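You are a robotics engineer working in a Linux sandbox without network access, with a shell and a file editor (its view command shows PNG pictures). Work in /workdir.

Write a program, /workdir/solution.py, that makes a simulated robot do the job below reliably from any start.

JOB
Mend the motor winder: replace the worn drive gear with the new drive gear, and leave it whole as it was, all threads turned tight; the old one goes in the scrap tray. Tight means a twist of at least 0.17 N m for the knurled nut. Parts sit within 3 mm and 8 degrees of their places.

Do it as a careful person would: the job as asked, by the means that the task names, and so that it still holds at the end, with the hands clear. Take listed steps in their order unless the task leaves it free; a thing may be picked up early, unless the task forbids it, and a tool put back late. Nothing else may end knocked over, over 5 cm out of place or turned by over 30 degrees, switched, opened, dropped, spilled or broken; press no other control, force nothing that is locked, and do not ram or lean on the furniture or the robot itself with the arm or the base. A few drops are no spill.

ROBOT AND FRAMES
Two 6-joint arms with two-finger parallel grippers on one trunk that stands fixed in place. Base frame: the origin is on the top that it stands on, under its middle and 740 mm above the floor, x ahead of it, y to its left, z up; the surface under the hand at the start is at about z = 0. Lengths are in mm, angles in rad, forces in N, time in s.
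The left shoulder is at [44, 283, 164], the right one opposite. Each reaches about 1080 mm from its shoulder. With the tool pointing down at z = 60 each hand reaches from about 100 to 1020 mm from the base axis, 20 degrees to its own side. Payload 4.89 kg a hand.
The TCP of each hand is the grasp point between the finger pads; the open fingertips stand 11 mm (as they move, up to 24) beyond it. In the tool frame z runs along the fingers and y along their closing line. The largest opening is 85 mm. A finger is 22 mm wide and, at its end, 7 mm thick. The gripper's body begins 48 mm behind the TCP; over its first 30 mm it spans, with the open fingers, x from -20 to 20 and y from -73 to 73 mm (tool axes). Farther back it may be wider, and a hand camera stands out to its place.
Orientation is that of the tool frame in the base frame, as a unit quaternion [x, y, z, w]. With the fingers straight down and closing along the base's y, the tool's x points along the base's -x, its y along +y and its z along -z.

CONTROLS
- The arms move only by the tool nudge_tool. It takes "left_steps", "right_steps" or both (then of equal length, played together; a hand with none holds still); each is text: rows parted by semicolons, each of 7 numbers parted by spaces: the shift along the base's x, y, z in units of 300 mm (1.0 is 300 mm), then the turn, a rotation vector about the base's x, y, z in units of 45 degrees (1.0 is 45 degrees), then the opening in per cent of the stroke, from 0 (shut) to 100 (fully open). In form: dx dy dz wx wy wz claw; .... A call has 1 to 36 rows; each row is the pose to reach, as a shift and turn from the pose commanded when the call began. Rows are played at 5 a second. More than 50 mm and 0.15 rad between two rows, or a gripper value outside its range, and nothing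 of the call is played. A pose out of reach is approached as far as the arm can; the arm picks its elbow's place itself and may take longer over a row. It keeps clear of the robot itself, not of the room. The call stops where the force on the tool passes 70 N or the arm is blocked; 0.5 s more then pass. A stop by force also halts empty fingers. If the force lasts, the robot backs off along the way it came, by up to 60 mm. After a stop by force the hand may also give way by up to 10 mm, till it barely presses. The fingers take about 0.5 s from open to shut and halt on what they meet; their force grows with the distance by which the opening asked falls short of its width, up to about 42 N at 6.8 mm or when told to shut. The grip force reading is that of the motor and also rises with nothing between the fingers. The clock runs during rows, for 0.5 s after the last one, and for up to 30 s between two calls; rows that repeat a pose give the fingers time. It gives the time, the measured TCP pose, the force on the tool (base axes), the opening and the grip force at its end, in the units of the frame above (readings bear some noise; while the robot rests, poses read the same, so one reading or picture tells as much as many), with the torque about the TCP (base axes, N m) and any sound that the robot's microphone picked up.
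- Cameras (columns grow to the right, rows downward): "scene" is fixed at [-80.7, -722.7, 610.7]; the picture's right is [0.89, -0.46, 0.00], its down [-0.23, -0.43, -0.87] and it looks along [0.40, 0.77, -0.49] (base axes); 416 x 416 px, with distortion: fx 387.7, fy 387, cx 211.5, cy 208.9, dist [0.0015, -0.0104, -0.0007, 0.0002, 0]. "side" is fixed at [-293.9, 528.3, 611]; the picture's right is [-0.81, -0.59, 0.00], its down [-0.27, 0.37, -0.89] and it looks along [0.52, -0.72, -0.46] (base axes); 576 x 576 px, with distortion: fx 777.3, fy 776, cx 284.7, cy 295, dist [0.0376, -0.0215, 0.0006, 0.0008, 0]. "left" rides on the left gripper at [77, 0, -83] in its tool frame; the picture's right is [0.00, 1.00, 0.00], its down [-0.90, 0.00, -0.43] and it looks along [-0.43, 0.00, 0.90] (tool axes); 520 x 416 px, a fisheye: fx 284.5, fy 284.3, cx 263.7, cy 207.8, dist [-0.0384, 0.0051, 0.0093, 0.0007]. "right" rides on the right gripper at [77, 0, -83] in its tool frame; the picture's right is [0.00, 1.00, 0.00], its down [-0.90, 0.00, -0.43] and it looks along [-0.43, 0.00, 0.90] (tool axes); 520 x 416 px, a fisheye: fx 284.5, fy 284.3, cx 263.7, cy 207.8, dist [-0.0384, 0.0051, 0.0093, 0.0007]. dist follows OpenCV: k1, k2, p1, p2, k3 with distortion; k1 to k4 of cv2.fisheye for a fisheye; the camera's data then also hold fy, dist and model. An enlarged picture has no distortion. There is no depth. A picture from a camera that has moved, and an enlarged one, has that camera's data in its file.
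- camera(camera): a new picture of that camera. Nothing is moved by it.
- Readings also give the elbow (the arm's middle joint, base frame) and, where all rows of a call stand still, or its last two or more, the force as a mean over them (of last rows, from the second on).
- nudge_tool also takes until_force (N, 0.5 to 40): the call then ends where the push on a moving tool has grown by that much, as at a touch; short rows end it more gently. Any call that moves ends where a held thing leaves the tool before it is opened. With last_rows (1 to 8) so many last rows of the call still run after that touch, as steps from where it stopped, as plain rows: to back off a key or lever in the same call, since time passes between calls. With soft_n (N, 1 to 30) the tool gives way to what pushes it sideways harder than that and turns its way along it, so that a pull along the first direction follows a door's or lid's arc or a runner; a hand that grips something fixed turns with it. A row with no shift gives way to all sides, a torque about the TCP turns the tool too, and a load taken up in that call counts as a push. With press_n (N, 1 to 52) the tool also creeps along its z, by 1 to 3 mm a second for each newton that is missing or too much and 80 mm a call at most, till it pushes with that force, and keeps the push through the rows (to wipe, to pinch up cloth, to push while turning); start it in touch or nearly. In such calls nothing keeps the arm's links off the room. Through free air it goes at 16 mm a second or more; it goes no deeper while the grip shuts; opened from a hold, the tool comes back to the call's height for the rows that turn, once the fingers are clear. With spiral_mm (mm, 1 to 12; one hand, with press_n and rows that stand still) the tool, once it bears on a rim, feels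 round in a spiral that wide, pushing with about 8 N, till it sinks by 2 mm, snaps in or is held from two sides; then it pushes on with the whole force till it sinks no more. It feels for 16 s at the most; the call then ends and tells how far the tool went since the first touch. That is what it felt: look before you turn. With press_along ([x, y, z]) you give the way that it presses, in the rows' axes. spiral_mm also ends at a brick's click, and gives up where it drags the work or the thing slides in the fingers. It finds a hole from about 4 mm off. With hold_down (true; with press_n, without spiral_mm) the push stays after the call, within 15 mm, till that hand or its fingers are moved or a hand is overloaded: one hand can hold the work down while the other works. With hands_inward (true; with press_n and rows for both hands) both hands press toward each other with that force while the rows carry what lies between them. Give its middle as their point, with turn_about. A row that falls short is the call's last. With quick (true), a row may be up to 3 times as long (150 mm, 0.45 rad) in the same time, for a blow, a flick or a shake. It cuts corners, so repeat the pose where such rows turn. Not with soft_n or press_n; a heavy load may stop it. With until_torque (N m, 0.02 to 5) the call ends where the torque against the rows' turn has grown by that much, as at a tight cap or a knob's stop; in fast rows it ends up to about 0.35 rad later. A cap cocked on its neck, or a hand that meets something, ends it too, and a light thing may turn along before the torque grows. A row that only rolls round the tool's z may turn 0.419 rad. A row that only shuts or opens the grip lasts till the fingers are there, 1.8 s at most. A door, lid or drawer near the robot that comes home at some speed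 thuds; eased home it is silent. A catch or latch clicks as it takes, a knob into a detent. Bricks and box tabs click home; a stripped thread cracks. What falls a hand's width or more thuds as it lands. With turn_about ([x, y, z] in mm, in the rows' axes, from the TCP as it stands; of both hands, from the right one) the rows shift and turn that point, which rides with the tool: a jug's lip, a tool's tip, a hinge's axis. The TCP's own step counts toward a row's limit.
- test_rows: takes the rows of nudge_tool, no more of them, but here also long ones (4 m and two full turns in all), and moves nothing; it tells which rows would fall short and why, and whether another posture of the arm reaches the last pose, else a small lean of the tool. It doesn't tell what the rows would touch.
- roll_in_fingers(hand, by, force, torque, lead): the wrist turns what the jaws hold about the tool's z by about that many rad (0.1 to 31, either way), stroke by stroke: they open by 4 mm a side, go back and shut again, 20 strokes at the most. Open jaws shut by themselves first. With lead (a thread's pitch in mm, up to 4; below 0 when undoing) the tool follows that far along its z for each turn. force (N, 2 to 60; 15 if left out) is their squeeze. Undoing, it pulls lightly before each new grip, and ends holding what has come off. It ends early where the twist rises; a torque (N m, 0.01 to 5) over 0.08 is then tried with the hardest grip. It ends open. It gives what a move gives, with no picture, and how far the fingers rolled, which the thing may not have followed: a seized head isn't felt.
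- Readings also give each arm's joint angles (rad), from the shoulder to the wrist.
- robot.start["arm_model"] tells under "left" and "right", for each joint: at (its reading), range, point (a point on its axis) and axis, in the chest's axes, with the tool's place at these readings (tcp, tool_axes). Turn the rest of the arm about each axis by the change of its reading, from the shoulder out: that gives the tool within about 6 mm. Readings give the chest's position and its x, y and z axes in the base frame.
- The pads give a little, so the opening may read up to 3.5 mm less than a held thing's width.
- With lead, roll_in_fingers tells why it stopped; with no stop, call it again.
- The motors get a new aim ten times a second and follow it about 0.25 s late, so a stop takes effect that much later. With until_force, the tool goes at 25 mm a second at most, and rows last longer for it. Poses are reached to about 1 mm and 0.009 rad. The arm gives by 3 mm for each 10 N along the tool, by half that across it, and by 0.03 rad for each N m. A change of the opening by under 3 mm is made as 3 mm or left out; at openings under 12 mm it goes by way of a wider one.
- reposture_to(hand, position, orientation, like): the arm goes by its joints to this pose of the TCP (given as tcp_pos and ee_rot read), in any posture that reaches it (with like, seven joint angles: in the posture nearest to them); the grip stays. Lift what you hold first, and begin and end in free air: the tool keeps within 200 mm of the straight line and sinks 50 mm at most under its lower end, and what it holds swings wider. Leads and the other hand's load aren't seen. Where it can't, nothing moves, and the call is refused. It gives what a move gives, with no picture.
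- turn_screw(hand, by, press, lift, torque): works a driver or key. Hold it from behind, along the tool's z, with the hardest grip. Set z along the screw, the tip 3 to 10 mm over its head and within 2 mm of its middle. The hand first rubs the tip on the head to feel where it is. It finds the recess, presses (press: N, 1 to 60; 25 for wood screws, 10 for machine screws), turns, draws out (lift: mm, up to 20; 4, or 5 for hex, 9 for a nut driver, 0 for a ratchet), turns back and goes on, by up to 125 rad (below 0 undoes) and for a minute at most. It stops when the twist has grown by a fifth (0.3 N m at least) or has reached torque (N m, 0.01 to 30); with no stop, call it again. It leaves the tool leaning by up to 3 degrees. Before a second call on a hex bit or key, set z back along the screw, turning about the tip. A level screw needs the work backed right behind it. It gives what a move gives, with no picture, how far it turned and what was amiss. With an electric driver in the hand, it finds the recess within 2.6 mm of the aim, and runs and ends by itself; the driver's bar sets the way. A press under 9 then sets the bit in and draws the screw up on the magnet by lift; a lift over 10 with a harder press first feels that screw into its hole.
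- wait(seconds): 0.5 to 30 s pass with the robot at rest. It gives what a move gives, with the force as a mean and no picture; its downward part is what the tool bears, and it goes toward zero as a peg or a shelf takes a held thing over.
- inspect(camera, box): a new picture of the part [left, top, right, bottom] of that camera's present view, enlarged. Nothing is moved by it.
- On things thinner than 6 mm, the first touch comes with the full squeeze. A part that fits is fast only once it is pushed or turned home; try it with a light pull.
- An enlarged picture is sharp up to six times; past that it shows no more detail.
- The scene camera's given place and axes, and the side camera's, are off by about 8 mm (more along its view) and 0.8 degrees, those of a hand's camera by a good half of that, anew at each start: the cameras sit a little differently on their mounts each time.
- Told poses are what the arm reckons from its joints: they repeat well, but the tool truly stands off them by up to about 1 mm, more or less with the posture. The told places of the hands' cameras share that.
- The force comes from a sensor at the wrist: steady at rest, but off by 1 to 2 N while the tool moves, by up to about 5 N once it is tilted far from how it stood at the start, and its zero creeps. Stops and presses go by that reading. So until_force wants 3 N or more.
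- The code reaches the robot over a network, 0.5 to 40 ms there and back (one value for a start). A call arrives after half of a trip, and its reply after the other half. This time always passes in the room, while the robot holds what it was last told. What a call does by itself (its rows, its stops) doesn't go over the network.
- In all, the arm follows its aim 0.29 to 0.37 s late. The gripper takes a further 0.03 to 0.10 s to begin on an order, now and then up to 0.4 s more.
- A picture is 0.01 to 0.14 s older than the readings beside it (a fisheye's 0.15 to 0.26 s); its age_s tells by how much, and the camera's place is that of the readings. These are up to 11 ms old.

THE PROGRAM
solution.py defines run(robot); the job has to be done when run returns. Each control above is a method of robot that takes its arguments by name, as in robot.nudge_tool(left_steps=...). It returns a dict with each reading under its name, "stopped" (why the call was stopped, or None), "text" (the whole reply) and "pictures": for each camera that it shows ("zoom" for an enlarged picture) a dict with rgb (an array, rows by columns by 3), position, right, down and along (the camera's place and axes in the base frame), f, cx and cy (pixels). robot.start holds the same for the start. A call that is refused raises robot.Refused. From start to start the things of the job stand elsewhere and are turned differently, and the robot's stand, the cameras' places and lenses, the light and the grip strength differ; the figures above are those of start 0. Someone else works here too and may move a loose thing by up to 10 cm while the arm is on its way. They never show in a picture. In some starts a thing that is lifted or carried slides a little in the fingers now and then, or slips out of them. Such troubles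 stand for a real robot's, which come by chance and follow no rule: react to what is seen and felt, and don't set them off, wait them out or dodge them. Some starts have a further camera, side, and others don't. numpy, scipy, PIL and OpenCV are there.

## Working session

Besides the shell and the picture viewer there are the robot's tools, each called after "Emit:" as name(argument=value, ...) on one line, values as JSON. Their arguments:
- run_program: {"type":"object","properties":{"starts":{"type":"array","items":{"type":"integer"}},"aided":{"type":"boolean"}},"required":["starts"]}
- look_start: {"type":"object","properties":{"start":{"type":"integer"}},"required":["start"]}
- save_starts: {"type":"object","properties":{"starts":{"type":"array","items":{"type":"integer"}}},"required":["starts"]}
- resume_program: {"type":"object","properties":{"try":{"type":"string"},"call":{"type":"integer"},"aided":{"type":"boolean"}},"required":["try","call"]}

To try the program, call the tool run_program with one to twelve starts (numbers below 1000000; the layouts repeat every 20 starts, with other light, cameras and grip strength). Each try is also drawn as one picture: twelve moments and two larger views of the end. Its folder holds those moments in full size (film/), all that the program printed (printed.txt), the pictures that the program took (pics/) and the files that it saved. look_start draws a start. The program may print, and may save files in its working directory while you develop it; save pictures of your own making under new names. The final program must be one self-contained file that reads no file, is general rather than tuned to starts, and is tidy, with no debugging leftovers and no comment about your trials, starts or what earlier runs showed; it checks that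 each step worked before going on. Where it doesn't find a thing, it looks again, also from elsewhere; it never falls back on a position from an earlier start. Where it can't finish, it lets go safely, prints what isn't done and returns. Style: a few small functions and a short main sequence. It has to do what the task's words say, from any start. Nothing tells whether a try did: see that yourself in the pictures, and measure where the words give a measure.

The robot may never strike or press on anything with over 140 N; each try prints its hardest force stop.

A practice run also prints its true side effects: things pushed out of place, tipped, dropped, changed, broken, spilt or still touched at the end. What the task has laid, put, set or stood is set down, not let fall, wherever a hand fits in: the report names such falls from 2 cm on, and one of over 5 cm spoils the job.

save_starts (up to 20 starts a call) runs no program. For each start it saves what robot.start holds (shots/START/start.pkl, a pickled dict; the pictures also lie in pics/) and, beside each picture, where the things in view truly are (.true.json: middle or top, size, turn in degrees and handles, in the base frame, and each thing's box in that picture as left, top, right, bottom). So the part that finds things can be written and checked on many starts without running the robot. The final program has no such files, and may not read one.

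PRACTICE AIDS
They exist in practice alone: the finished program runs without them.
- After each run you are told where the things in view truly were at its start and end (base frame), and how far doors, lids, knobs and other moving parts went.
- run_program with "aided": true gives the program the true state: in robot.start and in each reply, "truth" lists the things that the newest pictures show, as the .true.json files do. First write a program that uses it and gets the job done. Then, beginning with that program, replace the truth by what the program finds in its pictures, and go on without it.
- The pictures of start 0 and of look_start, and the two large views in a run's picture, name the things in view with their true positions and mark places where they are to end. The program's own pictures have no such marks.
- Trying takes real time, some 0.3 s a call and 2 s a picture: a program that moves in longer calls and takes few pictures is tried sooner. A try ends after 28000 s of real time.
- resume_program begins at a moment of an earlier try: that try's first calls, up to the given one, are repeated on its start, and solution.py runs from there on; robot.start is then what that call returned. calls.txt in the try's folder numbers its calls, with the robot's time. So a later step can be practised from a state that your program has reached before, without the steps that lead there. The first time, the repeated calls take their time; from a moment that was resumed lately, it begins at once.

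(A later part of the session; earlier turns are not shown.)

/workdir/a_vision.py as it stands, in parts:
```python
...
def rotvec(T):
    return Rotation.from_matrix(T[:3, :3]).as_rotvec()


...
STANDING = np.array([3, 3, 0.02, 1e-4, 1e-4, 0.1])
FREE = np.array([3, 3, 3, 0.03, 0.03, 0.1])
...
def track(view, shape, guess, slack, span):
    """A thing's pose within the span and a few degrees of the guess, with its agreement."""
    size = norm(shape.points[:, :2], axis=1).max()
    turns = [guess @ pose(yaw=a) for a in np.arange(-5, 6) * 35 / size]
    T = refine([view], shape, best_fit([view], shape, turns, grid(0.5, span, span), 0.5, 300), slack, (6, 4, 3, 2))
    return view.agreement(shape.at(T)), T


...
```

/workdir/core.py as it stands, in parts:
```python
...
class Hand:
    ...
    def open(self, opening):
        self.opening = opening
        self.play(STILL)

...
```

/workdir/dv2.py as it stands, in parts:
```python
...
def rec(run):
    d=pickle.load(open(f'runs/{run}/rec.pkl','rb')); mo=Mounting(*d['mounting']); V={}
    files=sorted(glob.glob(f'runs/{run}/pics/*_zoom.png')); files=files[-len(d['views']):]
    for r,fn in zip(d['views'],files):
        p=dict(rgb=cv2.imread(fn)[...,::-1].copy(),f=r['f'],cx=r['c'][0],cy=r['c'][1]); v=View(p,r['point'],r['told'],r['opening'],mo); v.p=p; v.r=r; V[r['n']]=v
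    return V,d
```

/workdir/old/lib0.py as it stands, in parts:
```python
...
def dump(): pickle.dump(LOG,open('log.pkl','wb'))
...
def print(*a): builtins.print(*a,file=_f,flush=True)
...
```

```bash
cd /workdir && cat b_job.py
```

```text
# ---------------------------------------------------------------- the hand

class Trouble(Exception):
    """A step did not work."""


class Lost(Trouble):
    """A part is not where it should be, on the table or in the fingers."""


def told_pose(reply, side="right"):
    T = pose(*reply[side + "_tcp_pos"])
    T[:3, :3] = Rotation.from_quat(reply[side + "_ee_rot"]).as_matrix() * [-1, 1, -1]
    return T


def camera_pose(picture):
    T = pose(*picture["position"])
    T[:3, :3] = Rotation.from_matrix(np.c_[picture["right"], picture["down"], picture["along"]]).as_matrix()
    return T


def steps(a, b, length=45, least=1):
    """Rows that lead straight from pose a to pose b, the wrist rolling within its range."""
    start, end = (np.r_[T[:3, 3], rotvec(pose(yaw=-heading(T)) @ T)[:2], np.radians(heading(T))] for T in (a, b))
    count = max(least, int(max(norm((end - start)[:3]) / length, norm((end - start)[3:]) / 0.14)) + 1)
    return [[*(v - start)[:3], *np.degrees(rotvec(motion([0, 0, 0, 0, 0, v[5]]) @ motion([0, 0, 0, *v[3:5], 0]) @ inv(a)))]
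            for v in np.linspace(start, end, count + 1)[1:]]


def text(rows, opening):
    """Rows of a shift (mm) and a turn (degrees) in the robot's own units."""
    return ";".join(" ".join(f"{v:.5f}" for v in [*np.divide(row, [300] * 3 + [45] * 3), opening / 0.85])
                    for row in rows)


def raised(T, z):
    """The pose T brought to the height z."""
    return pose(z=z - T[2, 3]) @ T


STILL = [[0] * 6]
CARRY_HEIGHT = 150


class Hand:
    """The right hand with its camera."""

    def __init__(self, robot):
        self.robot, self.reply, self.opening = robot, robot.start, 85
        self.lens = robot.start["pictures"]["right"]
        self.told_camera = inv(told_pose(robot.start)) @ camera_pose(self.lens)
        self.mounting = Mounting(self.told_camera, np.eye(4))

    @property
    def pose(self):
        return self.mounting.tool(told_pose(self.reply))

    @property
    def twist(self):
        return self.reply["right_torque"][2]

    def play(self, rows, **options):
        """Play the rows and tell whether something stopped them."""
        self.reply = self.robot.nudge_tool(right_steps=text(rows, self.opening), **options)
        if self.opening == 0 and (self.reply["right_opening"] < 4 or "left the tool" in (self.reply["stopped"] or "")):
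            raise Lost("the fingers are empty")
        return bool(self.reply["stopped"])

    def go(self, goal):
        rows = steps(self.pose, goal)
        if len(rows) > 36:
            self.play(rows[:len(rows) // 2])
            rows = steps(self.pose, goal)
        if self.play(rows) or norm((self.pose - goal)[:3, 3]) > 5:
            raise Trouble("the hand did not get to its place")

    def rise(self):
        if self.pose[2, 3] < CARRY_HEIGHT - 5:
            self.go(raised(self.pose, CARRY_HEIGHT))

    def travel(self, goal):
        """Go over everything to a place above the goal."""
        self.rise()
        self.go(raised(goal, max(goal[2, 3], CARRY_HEIGHT)))

    def feel(self, goal, force=4):
        """Move gently toward the goal and tell whether the hand met something."""
        return self.play(steps(self.pose, goal, 4), until_force=force)

    def roll(self, angle, sink=0, **options):
        angles = np.linspace(0, angle, int(abs(angle) / 23.5) + 2)[not sink:]
        return self.play([[0, 0, -sink, 0, 0, a] for a in angles], **options)

    def open(self, opening):
        self.opening = opening
        self.play(STILL)

    def shut(self, width):
        self.open(0)
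        if abs(self.reply["right_opening"] - width) > 3.5:
            raise Lost("the fingers did not shut on the part")
        return self.reply["right_opening"]

    def reaches(self, goal):
        rows = steps(self.pose, raised(goal, CARRY_HEIGHT), 100)
        rows = rows[-1::-4][::-1] + steps(self.pose, goal)[-1:]
        return "every row is in reach" in self.robot.test_rows(right_steps=text(rows, self.opening))["text"]

    def look(self, point, radius):
        """An enlarged picture of what lies within the radius of the point."""
        self.play(STILL)
        ray = apply(inv(self.pose @ self.mounting.camera), point)
        angle = np.arctan2(norm(ray[:2]), ray[2])
        middle = self.lens["f"] * angle * ray[:2] / norm(ray[:2]) + [self.lens["cx"], self.lens["cy"]]
        half = np.clip(self.lens["f"] * np.arctan(radius / norm(ray)), 44, 200)
        middle = np.clip(middle, half, np.array(self.lens["rgb"].shape[1::-1]) - half)
        region = [int(v) for v in (*(middle - half), *(middle + half))]
        picture = self.robot.inspect(camera="right", box=region)["pictures"]["zoom"]
        told = camera_pose(picture) @ inv(self.told_camera)
        told[:3, 3] = self.reply["right_tcp_pos"]
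        return View(picture, point, told, self.reply["right_opening"], self.mounting)


# ---------------------------------------------------------------- the things on the table

@dataclass(eq=False)
class Thing:
    name: str
    shape: Shape
    symmetry: float
    bounds: tuple
    outline: Shape = None
    grip: np.ndarray = None
    grip_turn: float = 180
    width: float = 0
    entry: float = 0
    yaw: float = 90
    pose: np.ndarray = None
    seat: np.ndarray = None

    @property
    def size(self):
        return max(self.bounds[:2])

    @property
    def middle(self):
        return apply(self.pose, [0, 0, self.bounds[2] / 2])

    @property
    def foot(self):
        return self.pose[2, 3] - self.bounds[0] * norm(self.pose[2, :2])

    def block(self, margin=0):
        return prism(box(*np.add(self.bounds[:2], margin)), -1, self.bounds[2] + margin, 12)

    def distance(self, points):
        beyond = abs(apply(inv(self.pose), points)) - self.bounds
        return np.maximum(norm(np.maximum(beyond[..., :2], 0), axis=-1), 2 * beyond[..., 2])


HAND_HULL = np.array([[x + sx * hx, sy * hy, z] for sx in (-1, 0, 1) for sy in (-1, -0.5, 0.5, 1)
                      for x, hx, hy, z in ((0, 11, 30, -22), (0, 14, 46, 0), (0, 20, 73, 45), (-77, 24, 24, 60))])

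ROBOT_PARTS = [(0, 0, 190), (44, 283, 260), (44, -283, 240)]


class Table:
    """Tells how much room is left by the known things and by whatever else the pictures show."""

    def __init__(self, views, things):
        self.things = things
        sheet = (grid(2, 210, 340) + [230, 0, 0]).reshape(341, 211, 3)
        contrast = np.ma.median(np.ma.masked_invalid([view.contrast(sheet) for view in views]), axis=0).filled(1)
        patches = ndimage.label(ndimage.binary_opening(contrast < 0.08, iterations=2))[0]
        free = patches == np.bincount(patches[patches > 0]).argmax()
        known = [thing.block(8).at(thing.pose).solids[0] for thing in things]
        free |= ~views[0].open_to(sheet.reshape(-1, 3), known).reshape(free.shape)
        free = np.pad(free, 60)
        self.free = 2 * (ndimage.distance_transform_edt(free) - ndimage.distance_transform_edt(~free))

    def room(self, points, without):
        """The least room round each set of points; unknown things count as higher the wider they are."""
        cells = [(points[..., 1] + 460) / 2, (points[..., 0] + 100) / 2]
        room = ndimage.map_coordinates(self.free, cells, order=1, cval=-99) + np.maximum(points[..., 2] - 40, 0) / 2
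        for thing in self.things:
            if thing not in without:
                room = np.minimum(room, thing.distance(points))
        return room.min(-1)

    def spots(self, part, held, hand):
        """Places to lay a held part down, the roomiest and the nearest to the hand first."""
        shifts, ranked = grid(10, 150, 260) + [260, 0, 0], []
        points = np.r_[part.block().points, apply(inv(held), HAND_HULL)]
        way = norm(shifts[:, :2] - hand[:2, 3], axis=1)
        for x, y, distance in ROBOT_PARTS:
            way += 3 * np.maximum(distance - norm(shifts[:, :2] - [x, y], axis=1), 0)
        for yaw in range(0, 181, 30):
            turn = yaw + heading(held)
            room = self.room(apply(pose(yaw=turn), points) + shifts[:, None], [part])
            cost = way + abs(yaw - np.clip(heading(hand), 0, 120)) / 2 + 8 * np.maximum(35 - room, 0)
            ranked += [(cost[i], pose(*shifts[i], turn)) for i in np.flatnonzero(room > 8)]
        offered = []
        for _, spot in sorted(ranked, key=lambda entry: entry[0]):
            if all(norm((spot - other)[:3, 3]) > 35 for other in offered):
                offered.append(spot)
                yield spot


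# ---------------------------------------------------------------- the job

OVERLOOKS = [pose(265, 10, 400) @ leaning(12), pose(250, -70, 370) @ leaning(8), pose(330, 60, 380) @ leaning(18)]
TILES = [[220, -170, 0], [220, 20, 0], [220, 200, 0]]
SURE = 0.55
STROKE = (-105, 195)
PITCH = 1.0
THREAD = 5.5
TIGHT = 0.27


def gear(name):
    return Thing(name, GEAR, 90, (26, 26, 43), edge(ring(24, corners=48), 8), pose(z=42), 45, 14, 20)


def nut(name):
    return Thing(name, NUT, 30, (13, 13, 13), NUT, pose(z=27, yaw=15), 30, 24.25, 12, -90)


class Job:
    def __init__(self, robot):
        self.hand = Hand(robot)
        self.winder = Thing("winder", WINDER, 360, (36, 92, 83), WINDER)
        self.tray = Thing("scrap tray", TRAY, 180, (56, 51, 30), TRAY)
        self.crank = Thing("crank", CRANK, 360, (45, 12, 32), CRANK, pose(z=24.5), 180, 20.4, 10, 0)
        self.cover = Thing("cover", COVER, 360, (17, 82, 19), COVER, pose(0, 20, 31, 90), 180, 24.1, 22)
        self.nuts = [nut("right nut"), nut("left nut")]
        self.worn, self.new = gear("worn gear"), gear("new gear")
        self.table = self.view = self.held = None

    # ---- looking

    def survey(self, overlook, tiles=TILES):
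        self.hand.travel(overlook)
        return [self.hand.look(tile, 210) for tile in tiles]

    def candidates(self, thing, views):
        """Poses at which the survey may show the thing, the likeliest first."""
        found = [entry for view in views
                 for entry in search(view, thing.shape, thing.outline, thing.symmetry, view.aim, (180, 120))]
        return [T for _, T in sorted(found, key=lambda entry: -entry[0])]

    def find_winder(self):
        """Find the winder and calibrate the camera on it; returns the survey that showed it."""
        hand = self.hand
        for overlook in OVERLOOKS:
            hand.mounting.camera = hand.told_camera
            views, close = self.survey(overlook), []
            rough = self.candidates(self.winder, views)[0]
            for yaw, y, z in ((180, 45, 190), (180, -45, 160), (90, 0, 170), (0, -45, 190), (0, 45, 160)):
                hand.travel(pose(*apply(rough, [0, y, z]), yaw))
                close.append(hand.look(apply(rough, [0, 0, 60]), 115))
            self.winder.pose = calibrate(close, rough)
            if np.median([view.agreement(WINDER.at(self.winder.pose)) for view in close]) > SURE:
                return views
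        raise Trouble("the winder was not found")

    def prepare(self):
        """Put the left hand aside, find the things and map the table."""
        hand = self.hand
        aside = steps(told_pose(hand.reply, "left"), pose(480, 290, 480), least=12)
        hand.play(steps(hand.pose, OVERLOOKS[0], least=12), left_steps=text(aside, 85))
        views = self.find_winder()
        for part, place in ((self.crank, (0, -22, 88)), (self.cover, (0, 0, 66)), (self.worn, (0, -22, 55)),
                            (self.nuts[0], (0, -72, 71)), (self.nuts[1], (0, 72, 71))):
            part.pose = part.seat = self.winder.pose @ pose(*place)
        self.new.seat = self.worn.seat
        for thing in (self.tray, self.new):
            thing.pose = self.candidates(thing, views)[0]
        self.table = Table(views, [self.winder, self.tray, self.new, self.worn, self.cover, self.crank, *self.nuts])

    def find(self, thing):
        """Search the table for a thing that is not where it was."""
        twins = [other.pose for other in self.table.things if other.shape is thing.shape and other is not thing]
        seats = [] if thing.seat is None else [pose(z=THREAD * (thing.shape is NUT)) @ thing.seat]
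        for overlook in OVERLOOKS:
            for guess in seats + self.candidates(thing, self.survey(overlook, [*TILES, thing.pose[:3, 3] * [1, 1, 0]]))[:6]:
                view = self.hand.look(guess[:3, 3], thing.size + 25)
                found = search(view, thing.shape, thing.outline, thing.symmetry, guess[:3, 3], (10, 10))
                agreement, T = max(found, key=lambda entry: entry[0])
                if agreement > SURE and all(norm((T - twin)[:2, 3]) > 20 for twin in twins):
                    thing.pose = T
                    return
        raise Trouble(f"the {thing.name} was not found")

    def sees(self, thing, margin=22, span=5, behind=None):
        """Measure a standing thing's pose anew, and tell whether it is there."""
        self.view = self.hand.look(thing.middle, thing.size + margin)
        if behind:
            self.view.in_front += behind.shape.at(behind.pose)
        agreement, found = track(self.view, thing.shape, thing.pose, STANDING, span)
        if agreement > SURE:
            thing.pose = found
        return agreement > SURE

    def see_held(self, part):
        """Measure how the part sits in the fingers."""
        part.pose = self.hand.pose @ self.held
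        view = self.hand.look(part.middle, part.size + 8)
        agreement, found = track(view, part.shape, view.tool @ self.held, FREE, 5)
        if agreement > 0.4:
            part.pose, self.held = found, inv(view.tool) @ found

    # ---- taking up and laying down

    def choose(self, goals, without):
        """The handiest of the hand poses that has room and is in reach."""
        def cost(goal):
            room = self.table.room(apply(goal, HAND_HULL[HAND_HULL[:, 2] > -5]), without)
            lean = np.degrees(np.arccos(min(goal[2, 2], 1)))
            return abs(heading(goal) - 80) + 5 * lean + 15 * max(12 - room, 0)

        for goal in sorted((T for T in goals if -95 < heading(T) < 190), key=cost):
            if self.hand.reaches(goal):
                return goal
        raise Trouble("the place is out of reach")

    def grips(self, part, leans=(0, -12, 12, -24, 24, 36)):
        return [part.pose @ part.grip @ pose(0, 0, -12, yaw) @ leaning(lean) @ pose(z=12 + abs(lean) / 6)
                for yaw in np.arange(0, 360, part.grip_turn) for lean in leans]

    def grip_near(self, part, goal):
        return min(self.grips(part), key=lambda grip: norm(rotvec(inv(grip) @ goal)))

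    def grasp(self, part, goal):
        """Come down on the part with a last look at it, and shut the fingers."""
        hand = self.hand
        hand.go(pose(z=22) @ goal)
        if not self.sees(part, span=3):
            raise Lost(f"the {part.name} has moved")
        goal = self.grip_near(part, goal)
        hand.go(pose(z=14) @ goal)
        if hand.feel(goal, 8):
            raise Lost(f"the fingers met something at the {part.name}")
        self.shut_on(part, part.shape is NUT)

    def shut_on(self, part, on_flats):
        """Shut the fingers; on a nut's corners, try again a little further round."""
        hand = self.hand
        further = part.pose @ pose(yaw=15 * np.sign(45 - heading(hand.pose))) @ inv(part.pose)
        for _ in range(2 * on_flats):
            if hand.shut(part.width) < part.width:
                break
            hand.open(part.width + 10)
            hand.go(further @ hand.pose)
        else:
            hand.shut(part.width)
        self.held = inv(hand.pose) @ part.pose

    def fetch(self, part):
        """Take a part from the table."""
        hand = self.hand
        hand.opening = part.width + 20
        hand.travel(pose(*self.winder.pose[:3, 3], np.clip(heading(hand.pose), -90, 180)))
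        goal = self.choose(self.grips(part), [part])
        hand.travel(goal)
        if not self.sees(part, 40, 8):
            raise Lost(f"the {part.name} has moved")
        if part.shape is GEAR:
            part.pose = squared(self.view, part.pose)
        self.grasp(part, self.grip_near(part, goal))
        hand.rise()

    def set_down(self, part, place):
        """Lower the held part to the place, and let go if it bears there."""
        hand = self.hand
        hand.go(pose(z=45) @ place @ inv(self.held))
        self.see_held(part)
        hand.feel(pose(z=-5) @ place @ inv(self.held))
        rests = self.bears(part, place)
        if rests:
            part.pose = pose(*part.pose[:2, 3], place[2, 3], heading(part.pose))
            hand.open(part.width + 12)
        hand.rise()
        return rests

    def bears(self, part, place):
        """Tell whether the held part is down at the place's height; it may have slid in the fingers."""
        part.pose = self.hand.pose @ self.held
        if abs(part.foot - place[2, 3]) > 2:
            self.see_held(part)
        return abs(part.foot - place[2, 3]) < 2.5

    def park(self, part):
        hand = self.hand
        for spot in itertools.islice(self.table.spots(part, self.held, hand.pose), 12):
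            if hand.reaches(spot @ inv(self.held)):
                hand.travel(spot @ inv(self.held))
                if self.set_down(part, spot):
                    return
        raise Trouble(f"there is no place for the {part.name}")

    def scrap(self, part):
        hand, tray = self.hand, self.tray
        for _ in range(3):
            goals = [pose(*tray.pose[:2, 3], 46, yaw) @ leaning(lean)
                     for yaw in range(0, 360, 45) for lean in (0, -12, 12, -24, 24)]
            hand.travel(self.choose(goals, [part, tray]))
            part.pose = hand.pose @ self.held
            if not self.sees(tray, 50, 8, part):
                self.find(tray)
            elif self.set_down(part, pose(*(tray.pose - part.pose)[:3, 3] + [0, 0, 4]) @ part.pose):
                if self.sees(tray, 50, 30, part) and self.sees(part) and norm((tray.pose - part.pose)[:2, 3]) < 32:
                    return
                raise Lost(f"the {part.name} is not in the tray")
        raise Trouble(f"the {part.name} does not go into the tray")

    # ---- at the winder

    def take_off(self, part):
        """Grip a part that sits on the winder, noting just where it sits, and draw it off."""
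        hand = self.hand
        hand.opening = part.width + 14
        goal = min(self.grips(part, [0]), key=lambda grip: abs(heading(grip) - part.yaw))
        hand.travel(goal)
        self.grasp(part, goal)
        part.seat = raised(part.pose, part.seat[2, 3])
        if part.shape is NUT:
            self.unscrew(part)
        elif hand.feel(pose(z=part.entry + 3) @ hand.pose, 12):
            raise Trouble(f"the {part.name} does not come off")
        hand.rise()

    def put_on(self, part, depth=0):
        """Thread the held part on to its seat, or to within the depth of it."""
        hand = self.hand
        seats = [pose(z=depth) @ part.seat @ pose(yaw=a) for a in np.arange(0, 360, part.symmetry)]
        seat = min(seats, key=lambda seat: abs(heading(seat @ inv(self.held)) - part.yaw))
        hand.travel(seat @ inv(self.held))
        for attempt in range(5):
            hand.go(pose(z=part.entry - depth + 14) @ seat @ inv(self.held))
            self.see_held(part)
            hand.go(pose(z=part.entry - depth + 4) @ seat @ inv(self.held))
            hand.feel(pose(z=-4) @ seat @ inv(self.held), 6)
            if attempt and not self.bears(part, seat):
                hand.play(STILL * 2, press_n=8, spiral_mm=2, press_along=[0, 0, -1])
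            if self.bears(part, seat):
                part.pose = seat
                hand.open(part.width + 10)
                return
            hand.feel(pose(z=10) @ hand.pose, 15)
        raise Trouble(f"the {part.name} does not go on")

    def regrip(self, part, yaw, height, on_flats=False):
        """Take a nut anew with the wrist turned back to the yaw."""
        hand = self.hand
        if hand.opening == 0:
            hand.open(part.width + 10)
        hand.roll(yaw - heading(hand.pose))
        part.pose = pose(*part.seat[:2, 3], part.seat[2, 3] + height, yaw - 15)
        hand.go(part.pose @ part.grip)
        self.shut_on(part, on_flats)

    def unscrew(self, part):
        hand, height = self.hand, 0
        for _ in range(12):
            turn = STROKE[1] - heading(hand.pose)
            hand.roll(turn)
            height += PITCH * turn / 360
            if height > THREAD + 0.7 and not hand.feel(pose(z=part.entry) @ hand.pose, 6):
                return
            self.regrip(part, STROKE[0], min(height, THREAD + 0.5), height > THREAD - 0.2)
        raise Trouble(f"the {part.name} does not come off")

    def screw_on(self, part):
        hand, height = self.hand, THREAD
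        self.put_on(part, height)
        for _ in range(14):
            self.regrip(part, STROKE[1], max(height, 0))
            if hand.roll(STROKE[0] - heading(hand.pose), 0.8 * (height > 1), until_torque=0.12) and self.tighten():
                part.pose = part.seat
                return
            height -= PITCH * (STROKE[1] - heading(hand.pose)) / 360
        raise Trouble(f"the {part.name} does not get tight")

    def tighten(self):
        """Turn on in small steps, and tell whether the twist has held at the mark for two of them."""
        hand, before = self.hand, 0
        for _ in range(20):
            if heading(hand.pose) < STROKE[0]:
                break
            hand.roll(-4)
            if min(before, hand.twist) > TIGHT:
                return True
            before = hand.twist
        return False

    # ---- whole steps

    def bring(self, part, deliver):
        """Take the part from wherever it is and deliver it, seeking it again if it is lost on the way."""
        for _ in range(5):
            try:
                (self.take_off if part.pose[2, 3] > 50 else self.fetch)(part)
                deliver(part)
                self.let_go()
                return
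            except Lost:
                self.let_go()
                self.find(part)
        raise Trouble(f"the {part.name} keeps getting lost")

    def let_go(self):
        if self.hand.opening == 0:
            self.hand.open(36)
        self.hand.rise()



def plan(job):
    return ([(job.prepare,)] + [(job.bring, p, job.park) for p in (job.crank, *job.nuts, job.cover)]
            + [(job.bring, job.worn, job.scrap), (job.bring, job.new, job.put_on), (job.bring, job.cover, job.put_on)]
            + [(job.bring, p, job.screw_on) for p in job.nuts] + [(job.bring, job.crank, job.put_on)])


def run(robot):
    job = Job(robot)
    for step, *arguments in plan(job):
        step(*arguments)
```

```bash
cd /workdir && for f in mk.sh tail.py lg.sh dv2.py dv.py drops.py tail_drop.py mock.py; do echo "=== $f"; cat $f; done
```

```text
=== mk.sh
#!/bin/bash
# mk.sh [run step [last]]
cd /workdir; cat a_vision.py b_job.py > core.py; cat core.py tail.py > solution.py
if [ -n "$2" ]; then echo "_RESUME = ('$1', $2); _LAST = ${3:-None}" >> solution.py; grep "=== STEP $2 " runs/$1/log.txt; else echo "_RESUME = None; _LAST = ${1:-None}" >> solution.py; fi
python -c "import ast;ast.parse(open('solution.py').read())"
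=== tail.py


# ================================================================ development only
import pickle as _pk, sys as _sys, time as _time, traceback as _tb
_log = open('log.txt', 'w')
_REC = dict(views=[], fits=[], states={})
def _say(*a): print(*a, file=_log, flush=True)
def _who():
    f, out = _sys._getframe(2), []
    while f:
        n = f.f_code.co_name
        if not n.startswith(('_', '<')) and n not in ('run', 'play', 'main'): out.append(n)
        if n == 'run': break
        f = f.f_back
    return '.'.join(out[:4][::-1])
def _p(T):
    l = np.degrees(rotvec(pose(yaw=-heading(T)) @ T))
    return '%.1f %.1f %.1f y%.1f t(%.1f %.1f)' % (*T[:3, 3], heading(T), l[0], l[1])
class _Proxy:
    def __init__(s, r, n=0): s._r, s.n, s.start, s.Refused, s.truth = r, n, r.start, r.Refused, None
    def __getattr__(s, name):
        def _call(**k):
            s.n += 1
            try: o = getattr(s._r, name)(**k)
            except Exception as e:
                _say(s.n, _who(), name, 'EXC', str(e)[:200]); raise
            opt = {a: b for a, b in k.items() if not a.endswith('steps')}
            if name == 'test_rows': _say(s.n, _who(), 'TEST', o['text'][:90].replace('\n', ' '))
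            elif name in ('inspect', 'camera'):
                s.truth = o.get('truth')
                _say(s.n, _who(), 'PIC', '; '.join('%s %s y%s t%s f%s' % (t['name'][:9], [int(v) for v in t['centre']], t['yaw'], t['tilt'], t['foot_top_z'][0]) for t in s.truth or [] if 'centre' in t and any(w in t['name'] for w in _WATCH)))
            else:
                extra = [l for l in o['text'].split('\n') if l and not l.startswith(('left', 'right_', 'chest', 'time', 'head', 'right joints', 'stopped', 'stops so'))]
                _say(s.n, _who(), 't%.0f' % o['time'], _p(told_pose(o)), 'F', o['right_force'], 'Tz', o['right_torque'][2], 'op', o['right_opening'], opt or '', ('STOP ' + o['stopped'][:90]) if o['stopped'] else '', ' '.join(extra)[:250])
            return o
        return _call
_WATCH = ['drive', 'tray']
_look0, _track0 = Hand.look, track
def _look(s, point, radius):
    v = _look0(s, point, radius); v.n = s.robot.n
    _REC['views'].append(dict(n=v.n, who=_who(), f=v.f, c=v.centre, told=v.told, opening=s.reply['right_opening'], truth=s.robot.truth, point=point, radius=radius))
    _REC['mounting'] = (s.mounting.camera, s.mounting.tilt)
    return v
Hand.look = _look
def _name(shape): return [k for k, v in globals().items() if v is shape][0]
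def _track(view, shape, guess, *a, **k):
    q, T = _track0(view, shape, guess, *a, **k)
    _say('    FIT', _name(shape), '%.2f' % q, _p(T), ' from guess', _p(inv(guess) @ T), ' in hand', _p(inv(view.tool) @ T))
    _REC['fits'].append(dict(n=view.n, shape=_name(shape), guess=guess, T=T, q=q, who=_who()))
    return q, T
track = _track
def _dump(job):
    r, job.hand.robot = job.hand.robot, None
    d = {k: v for k, v in job.__dict__.items()}
    import copy
    b = _pk.dumps(_plain(d)); job.hand.robot = r
    return b
def _plain(d):
    h = d['hand']
    return dict(things={k: (t.pose, t.seat) for k, t in _things(d).items()}, held=d['held'], free=d['table'] and d['table'].free,
                hand=dict(opening=h.opening, lens=h.lens, told_camera=h.told_camera), mounting=(h.mounting.camera, h.mounting.tilt))
def _things(d): return {t.name: t for v in d.values() for t in (v if isinstance(v, list) else [v]) if isinstance(t, Thing)}
def run(robot):
    first = 0
    if _RESUME:
        n, blob = _pk.load(open('/workdir/runs/%s/rec.pkl' % _RESUME[0], 'rb'))['states'][_RESUME[1]]; st = _pk.loads(blob); first = _RESUME[1]
        real = robot.start; px = _Proxy(robot, n); px.start = dict(real, pictures=dict(right=st['hand']['lens'])); job = Job(px)
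        job.hand.__dict__.update(st['hand']); job.hand.mounting = Mounting(*st['mounting']); job.held = st['held']
        for k, t in _things(job.__dict__).items(): t.pose, t.seat = st['things'][k]
        job.table = Table.__new__(Table); job.table.free = st['free']; job.table.things = list(_things(job.__dict__).values())
    else:
        px = _Proxy(robot); job = Job(px)
    try:
        for i, (step, *arguments) in list(enumerate(plan(job)))[first:_LAST]:
            _REC['states'][i] = (px.n, _dump(job))
            name = arguments[0].name if arguments else ''
            _WATCH[:] = [name.split()[0 if 'gear' in name else -1], 'tray' if 'worn' in name else '#'] if name else ['new', 'tray']
            _say('=== STEP', i, arguments[1].__name__ if arguments else step.__name__, name, 'after call', px.n, 'cpu %.0f' % _time.process_time())
            step(*arguments)
        print('finished', px.n, job.hand.reply['time'])
    except Exception:
        _say(_tb.format_exc()); print('step', i, 'call', px.n, _tb.format_exc().split('\n')[-2])
    finally:
        _pk.dump(_REC, open('rec.pkl', 'wb'))
=== lg.sh
#!/bin/bash
# lg.sh run from-step to-step
awk -v a=$2 -v b=${3:-$2} '/^=== STEP/{s=$3} s>=a && s<=b' /workdir/runs/$1/log.txt | sed -E 's/ [a-z_]+\.([a-z_]+\.[a-z_]+\.[a-z_]+) / \1 /; s/STOP stopped in row ([0-9]+) \(right hand\): (.{22}).*(heard.*)/STOP\1 \2 \3/; s/STOP stopped in row ([0-9]+) \(right hand\): (.{22}).*/STOP\1 \2/; s/until_//; s/, /,/g; s/bring\.//' | grep -v "look t[0-9]" | cut -c1-${W:-170}
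=== dv2.py
from dv import *
import core
def rec(run):
    d=pickle.load(open(f'runs/{run}/rec.pkl','rb')); mo=Mounting(*d['mounting']); V={}
    files=sorted(glob.glob(f'runs/{run}/pics/*_zoom.png')); files=files[-len(d['views']):]
    for r,fn in zip(d['views'],files):
        p=dict(rgb=cv2.imread(fn)[...,::-1].copy(),f=r['f'],cx=r['c'][0],cy=r['c'][1]); v=View(p,r['point'],r['told'],r['opening'],mo); v.p=p; v.r=r; V[r['n']]=v
    return V,d
=== dv.py
import pickle, glob, time, sys, json
from core import *
np.set_printoptions(precision=2,suppress=True,linewidth=200)
def read(s,side='right'):
    T=np.eye(4); T[:3,:3]=Rotation.from_quat(s[side+'_ee_rot']).as_matrix(); T[:3,3]=s[side+"_tcp_pos"]; return T@np.diag([-1.,1,-1,1])
def campose(p):
    C=np.eye(4); C[:3,:3]=Rotation.from_matrix(np.array([p['right'],p['down'],p['along']]).T).as_matrix(); C[:3,3]=p['position']; return C
def load(run):
    d=pickle.load(open(f'runs/{run}/log.pkl','rb')); m0=inv(read(d['start']))@campose(d['cam0']); V=[]; truth={}; mo=Mounting(m0,np.eye(4))
    for p in d['pics']:
        T=campose(p)@inv(m0); T[:3,3]=p['tcp'][:3,3]
        v=View(p,None,T,p['opening'],mo); v.tag=p['tag']; v.p=p; V.append(v)
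        truth.update({t['name']:t for t in p['truth'] if 'centre' in t or 'top' in t})
    return V,truth
def overlay(v,shape,S=2,crop=False,size=520):
    im=cv2.resize(v.p['rgb'],None,fx=S,fy=S,interpolation=cv2.INTER_CUBIC)
    seen,q,n,w=v.edges(shape,2); uv=v.project(shape.points[seen]); r=np.abs(((uv-q)*n).sum(1))
    for u,rr,ww in zip(uv,r,w): cv2.circle(im,tuple(np.round((u+.5)*S-.5).astype(int).tolist()),1,(0,255,0) if rr<.8 and ww>.2 else (255,0,255),-1)
    if crop and len(uv):
        c=(uv.min(0)+uv.max(0))/2*S; h=np.ptp(uv,axis=0).max()/2*S+20; im=cv2.getRectSubPix(im,(int(2*h),int(2*h)),tuple(c.tolist()))
    return cv2.resize(im,(size,size),interpolation=cv2.INTER_AREA if im.shape[0]>size else cv2.INTER_CUBIC)
def mont(ims,cols,out='m1.png'):
    ims=list(ims)
    while len(ims)%cols: ims.append(0*ims[0])
    cv2.imwrite(out,np.vstack([np.hstack(ims[i:i+cols]) for i in range(0,len(ims),cols)])[...,::-1])
def xy(T): return np.array([*T[:3,3],heading(T)])

def loadcal(s):
    V,tr=load(f'011_start{s}'); c,t,W=pickle.load(open('M.pkl','rb'))[s]; V[0].mounting.camera=np.diag([-1.,1,-1,1])@c; V[0].mounting.tilt=t; return V,tr,W
GO=edge(ring(24,corners=48),8)
=== drops.py
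from dv2 import *
SH={'crank':CRANK,'cover':COVER,'right nut':NUT,'left nut':NUT,'worn gear':GEAR}
def alldrops(word=''):
    for r in sorted(glob.glob('runs/017_*')):
        V,d=rec(r[5:])
        for dr in d['drops']:
            if word in dr['part'] and dr['truth'] and dr['truth']['centre'][2]>0:
                vs=[V[n] for n in sorted(V) if dr['first']<n<=dr['last']]
                dr['wide']=[v for v in vs if v.r['radius']>200]; dr['close']=[v for v in vs if v.r['radius']<115]; dr['mid']=[v for v in vs if v.r['radius']==130]
                dr['run']=r[-2:]; dr['st']=pickle.loads(dr['state']); dr['shape']=SH[dr['part']]; dr['c']=np.array(dr['truth']['centre'],float); dr['V']=V
                yield dr
def tilt(T): return np.degrees(np.arccos(np.clip(T[2,2],-1,1)))
CEN={id(CRANK):[-4.8,0,16],id(COVER):[0,0,9.5],id(NUT):[0,0,6.5],id(GEAR):[0,0,21.5]}
=== tail_drop.py

def run(robot):
    px = _Proxy(robot); job = Job(px); hand = job.hand
    rng = np.random.default_rng(int(abs(robot.start['right_tcp_pos'][0] * 1000 + robot.start['pictures']['right']['rgb'].sum())))
    _REC['drops'] = []
    def truth(part, near):
        word = part.name.split()[0 if 'gear' in part.name else -1]
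        c = [t for t in px.truth or [] if 'centre' in t and word in t['name']]
        if part.shape is NUT:
            other = [n for n in job.nuts if n is not part][0]
            c = [t for t in c if norm(np.array(t['centre']) - other.middle) > 6]
        return c[0] if c else None
    def drop(part):
        seat = part.seat if part.shape is not NUT else pose(z=THREAD) @ part.seat
        over = rng.random() < 0.6
        lean = rng.uniform(-1, 1) * (25 if part.shape is not COVER else 10) * (rng.random() < 0.6)
        a = rng.uniform(0, 2 * np.pi); d = rng.uniform(2, 25) if over else rng.uniform(25, 90)
        goal = pose(*(hand.pose[:3, 3] * [0, 0, 1] + (seat @ inv(job.held))[:3, 3] * [1, 1, 0] + [d * np.cos(a), d * np.sin(a), 0]), np.clip(heading(hand.pose) + rng.uniform(-20, 20), -80, 180)) @ leaning(lean)
        hand.go(raised(goal, 158))
        v = 0 if over and rng.random() < 0.6 else rng.uniform(10, 40)
        rows = [[v * k * np.cos(a), v * k * np.sin(a), 0, 0, 0, 0] for k in (0.5, 1, 1.5)]
        hand.opening = 40; hand.play(rows); hand.play(STILL)
        part.pose = pose(*hand.pose[:2, 3])
        first = px.n
        job.survey(OVERLOOKS[0]); t = None
        hand.look(part.pose[:3, 3], 210); t = truth(part, None)
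        job.survey(OVERLOOKS[1], [part.pose[:3, 3]]); t = truth(part, None) or t
        w = job.winder.pose[:3, 3]
        if t:
            c = np.array(t['centre'], float)
            near = abs(c[0] - w[0]) < 70 and abs(c[1] - w[1]) < 120
            for yaw in (0, 90, 180):
                g = pose(*(w[:2] if near else c[:2]), 230, yaw)
                if hand.reaches(g):
                    hand.travel(g)
                    if near: hand.look(w + [0, 0, 50], 130)
                    hand.look(c, part.size + 30); t = truth(part, None) or t
        _say('DROP', part.name, 'over' if over else 'off', 'd%.0f lean%.0f v%.0f' % (d, lean, v), t and (np.round(np.array(t['centre']) - w).tolist(), t['yaw'], t['tilt'], t['foot_top_z']))
        _REC['drops'].append(dict(part=part.name, first=first, last=px.n, truth=t, state=_dump(job)))
        hand.travel(pose(*w, 0))
        return t
    try:
        job.prepare()
        for part in (job.crank, *job.nuts, job.cover, job.worn):
            _WATCH[:] = [part.name.split()[0 if 'gear' in part.name else -1]]
            job.take_off(part)
            for k in range(3):
                t = drop(part)
                if not t: break
                c = np.array(t['centre'], float)
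                if t['tilt'] < 4 and t['foot_top_z'][0] < 2:
                    found = search(hand.look(c, 80), part.shape, part.outline, part.symmetry, c * [1, 1, 0], (10, 10))
                    part.pose = max(found, key=lambda e: e[0])[1]
                    if k == 2: break
                    try: job.fetch(part)
                    except Trouble: job.let_go(); break
                elif t['tilt'] < 4 and norm(c[:2] - part.seat[:2, 3]) < 6 and abs(t['foot_top_z'][0] - part.seat[2, 3]) < 7:
                    part.pose = raised(part.seat, t['foot_top_z'][0])
                    job.take_off(part)
                    if k == 2: job.park(part)
                else:
                    part.pose = pose(*c[:2]); break
        print('finished')
    except Exception:
        _say(_tb.format_exc()); print('call', px.n, _tb.format_exc().split('\n')[-2])
    finally:
        _pk.dump(_REC, open('rec.pkl', 'wb'))
=== mock.py
import sys,pickle,os,numpy as np
os.makedirs('/tmp/mock',exist_ok=True); src=open('/workdir/solution.py').read(); V=pickle.load(open('/workdir/shots/4/start.pkl','rb')); os.chdir('/tmp/mock')
import types; m=types.ModuleType('sol'); sys.modules['sol']=m; exec(compile(src,'/workdir/solution.py','exec'),m.__dict__); g=m.__dict__
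pose,inv,norm,Rotation=g['pose'],g['inv'],g['norm'],g['Rotation']
JOB=[]
ji=m.Job.__init__
def init(s,r): ji(s,r); JOB.append(s)
m.Job.__init__=init
class Fake:
    Refused=RuntimeError
    def __init__(s): s.start=V; s.T=m.told_pose(V); s.op=85; s.t=0; s.tw=0; s.turned=0; s.cam=inv(s.T)@m.camera_pose(V['pictures']['right'])
    def rep(s,stopped=None):
        return dict(time=s.t,right_tcp_pos=s.T[:3,3].round(1).tolist(),right_ee_rot=Rotation.from_matrix(s.T[:3,:3]*[-1,1,-1]).as_quat().tolist(),right_force=[0,0,0],right_torque=[0,0,s.tw],right_opening=s.op,stopped=stopped,text='')
    def nudge_tool(s,right_steps,left_steps=None,until_force=None,until_torque=None,**k):
        rows=np.array([[float(v) for v in r.split()] for r in right_steps.split(';')]); assert len(rows)<=36,len(rows); assert 0<=rows[:,6].min() and rows[:,6].max()<=100
        if left_steps: assert len(left_steps.split(';'))==len(rows)
        P=np.r_[[[0,0,0]],rows[:,:3]*300]; R=Rotation.from_rotvec(np.r_[[[0,0,0]],rows[:,3:6]*np.pi/4]); d=norm(np.diff(P,axis=0),axis=1); a=(R[1:]*R[:-1].inv()).magnitude()
        assert d.max()<=50 and ((a<=.15)|((a<=.419)&(d<1e-6))).all(),(d,a)
        y0=m.heading(s.T); s.T=s.T.copy(); s.T[:3,3]+=P[-1]; s.T[:3,:3]=R[-1].as_matrix()@s.T[:3,:3]; s.t+=.2*len(rows)+.5; st=None; j=JOB[0]
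        assert -112<m.heading(s.T)<215,m.heading(s.T)
        f=sys._getframe(); part=None
        while f and part is None: part=f.f_locals.get('part'); f=f.f_back
        if rows[-1,6]==0:
            s.op=part.width or 14
            if until_force and P[-1,2]<0:
                p=s.T@j.held; floor=0
                if part.seat is not None and norm((p-part.seat)[:2,3])<3: floor=part.seat[2,3]+(5.5 if part.shape is m.NUT else 0); s.turned=0
                elif norm((p-j.tray.pose)[:2,3])<30: floor=4
                if p[2,3]<floor: s.T[2,3]+=floor-p[2,3]; st='force'
            if until_torque:
                s.turned+=1
                if s.turned>=7: s.T=pose(*s.T[:3,3],60); st='torque'; s.tw=.05
            elif s.tw and rows[-1,5]<0: s.tw+=.054
        else: s.op=rows[-1,6]*.85; s.tw=0
        return s.rep(st)
    def test_rows(s,right_steps): assert len(right_steps.split(';'))<=36; return dict(text='every row is in reach')
    def wait(s,seconds): return s.rep()
    def inspect(s,camera,box):
        assert 0<=box[0]<box[2]<=520 and 0<=box[1]<box[3]<=416,box
        C=s.T@s.cam; return dict(pictures=dict(zoom=dict(rgb=np.zeros((520,520,3),np.uint8)+100,f=200,cx=260,cy=260,position=C[:3,3],right=C[:3,0],down=C[:3,1],along=C[:3,2])))
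g['_track0']=lambda view,shape,guess,*a,**k:(.9,guess)
AT={id(m.WINDER):pose(252,60),id(m.TRAY):pose(290,279,0,25),id(m.GEAR):pose(362,8,0,39)}
g['search']=lambda view,shape,*a,**k:[(.9,AT.get(id(shape),pose(150,-100)))]
g['calibrate']=lambda views,rough:rough
m.View.agreement=lambda s,shape:.9
m.run(Fake())
```

```bash
cd /workdir && ./mk.sh && ls runs | tr '\n' ' ' && nproc && cat > t7.py <<'E'
from dv2 import *
import multiprocessing as mp
def one(r):
    V,d=rec(r[5:]); out=[]
    for f in d['fits']:
        sh=getattr(core,f['shape']); v=V[f['n']]
        held='see_held' in f['who']
        t=time.process_time()
        q,T=track(v,sh,f['guess'],FREE if held else STANDING,5)
        D=inv(f['T'])@T
        out.append((r,f['n'],f['shape'],held,f['q'],q,norm(D[:2,3]),D[2,3],np.degrees(norm(rotvec(D))),time.process_time()-t))
    return out
if __name__=='__main__':
    R=sum(mp.Pool(4).map(one,sorted(glob.glob('runs/01[56]_*'))),[])
    pickle.dump(R,open('t7.pkl','wb'))
    for s in ('CRANK','NUT','COVER','GEAR','TRAY'):
        for h in (False,True):
            a=np.array([r[4:] for r in R if r[2]==s and r[3]==h and r[4]>.4])
            if len(a): print(s,h,len(a),'oldq',np.percentile(a[:,0],[0,5,50]),'newq',np.percentile(a[:,1],[0,5,50]),'dxy',np.percentile(a[:,2],[50,95,100]),'dz',np.percentile(abs(a[:,3]),[50,100]),'rot',np.percentile(a[:,4],[50,95,100]),'t',a[:,5].mean().round(2))
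E
OMP_NUM_THREADS=1 python t7.py
```

```text
002_start4 003_start4 004_start4 005_start4 006_start1 006_start11 006_start12 006_start13 006_start17 006_start18 006_start5 006_start7 007_start4 008_start4 009_start4 010_start4 011_start100 011_start101 011_start102 011_start103 011_start104 011_start105 011_start106 011_start107 011_start108 011_start109 011_start110 011_start111 012_start4 013_start1 013_start11 013_start4 014_start0 014_start1 014_start2 015_start20 015_start22 015_start23 015_start25 015_start26 015_start27 016_start24 016_start28 016_start29 016_start30 016_start32 016_start33 016_start34 016_start35 016_start36 016_start37 016_start38 016_start39 017_start40 017_start41 017_start42 017_start43 017_start45 017_start46 017_start48 017_start50 017_start53 017_start55 017_start57 017_start59 2
CRANK False 52 oldq [0.47 0.78 0.88] newq [0.36 0.77 0.86] dxy [0.02 0.08 6.59] dz [0. 0.] rot [0.01 0.06 0.46] t 0.11
CRANK True 32 oldq [0.61 0.67 0.75] newq [0.61 0.62 0.68] dxy [0.3  1.22 1.89] dz [0.3 1.5] rot [0.27 0.72 0.85] t 0.12
NUT False 101 oldq [0.41 0.66 0.81] newq [0.41 0.63 0.75] dxy [0.   0.01 0.03] dz [0. 0.] rot [0.02 0.25 0.41] t 0.09
NUT True 65 oldq [0.77 0.8  0.88] newq [0.74 0.79 0.88] dxy [0.   0.01 0.03] dz [0.   0.02] rot [0.01 0.02 0.05] t 0.09
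COVER False 52 oldq [0.78 0.82 0.9 ] newq [0.78 0.82 0.9 ] dxy [0. 0. 0.] dz [0. 0.] rot [0. 0. 0.] t 0.1
COVER True 33 oldq [0.81 0.83 0.86] newq [0.81 0.83 0.86] dxy [0. 0. 0.] dz [0. 0.] rot [0.   0.   0.01] t 0.1
GEAR False 69 oldq [0.7  0.7  0.79] newq [0.66 0.7  0.79] dxy [0.   0.03 0.07] dz [0. 0.] rot [0.   0.02 0.05] t 0.12
GEAR True 38 oldq [0.54 0.54 0.65] newq [0.53 0.55 0.65] dxy [0.02 0.11 0.24] dz [0.02 0.28] rot [0.05 0.54 1.37] t 0.13
TRAY False 36 oldq [0.61 0.62 0.76] newq [0.54 0.55 0.72] dxy [0.   0.02 0.04] dz [0. 0.] rot [0.   0.03 0.05] t 0.12
```

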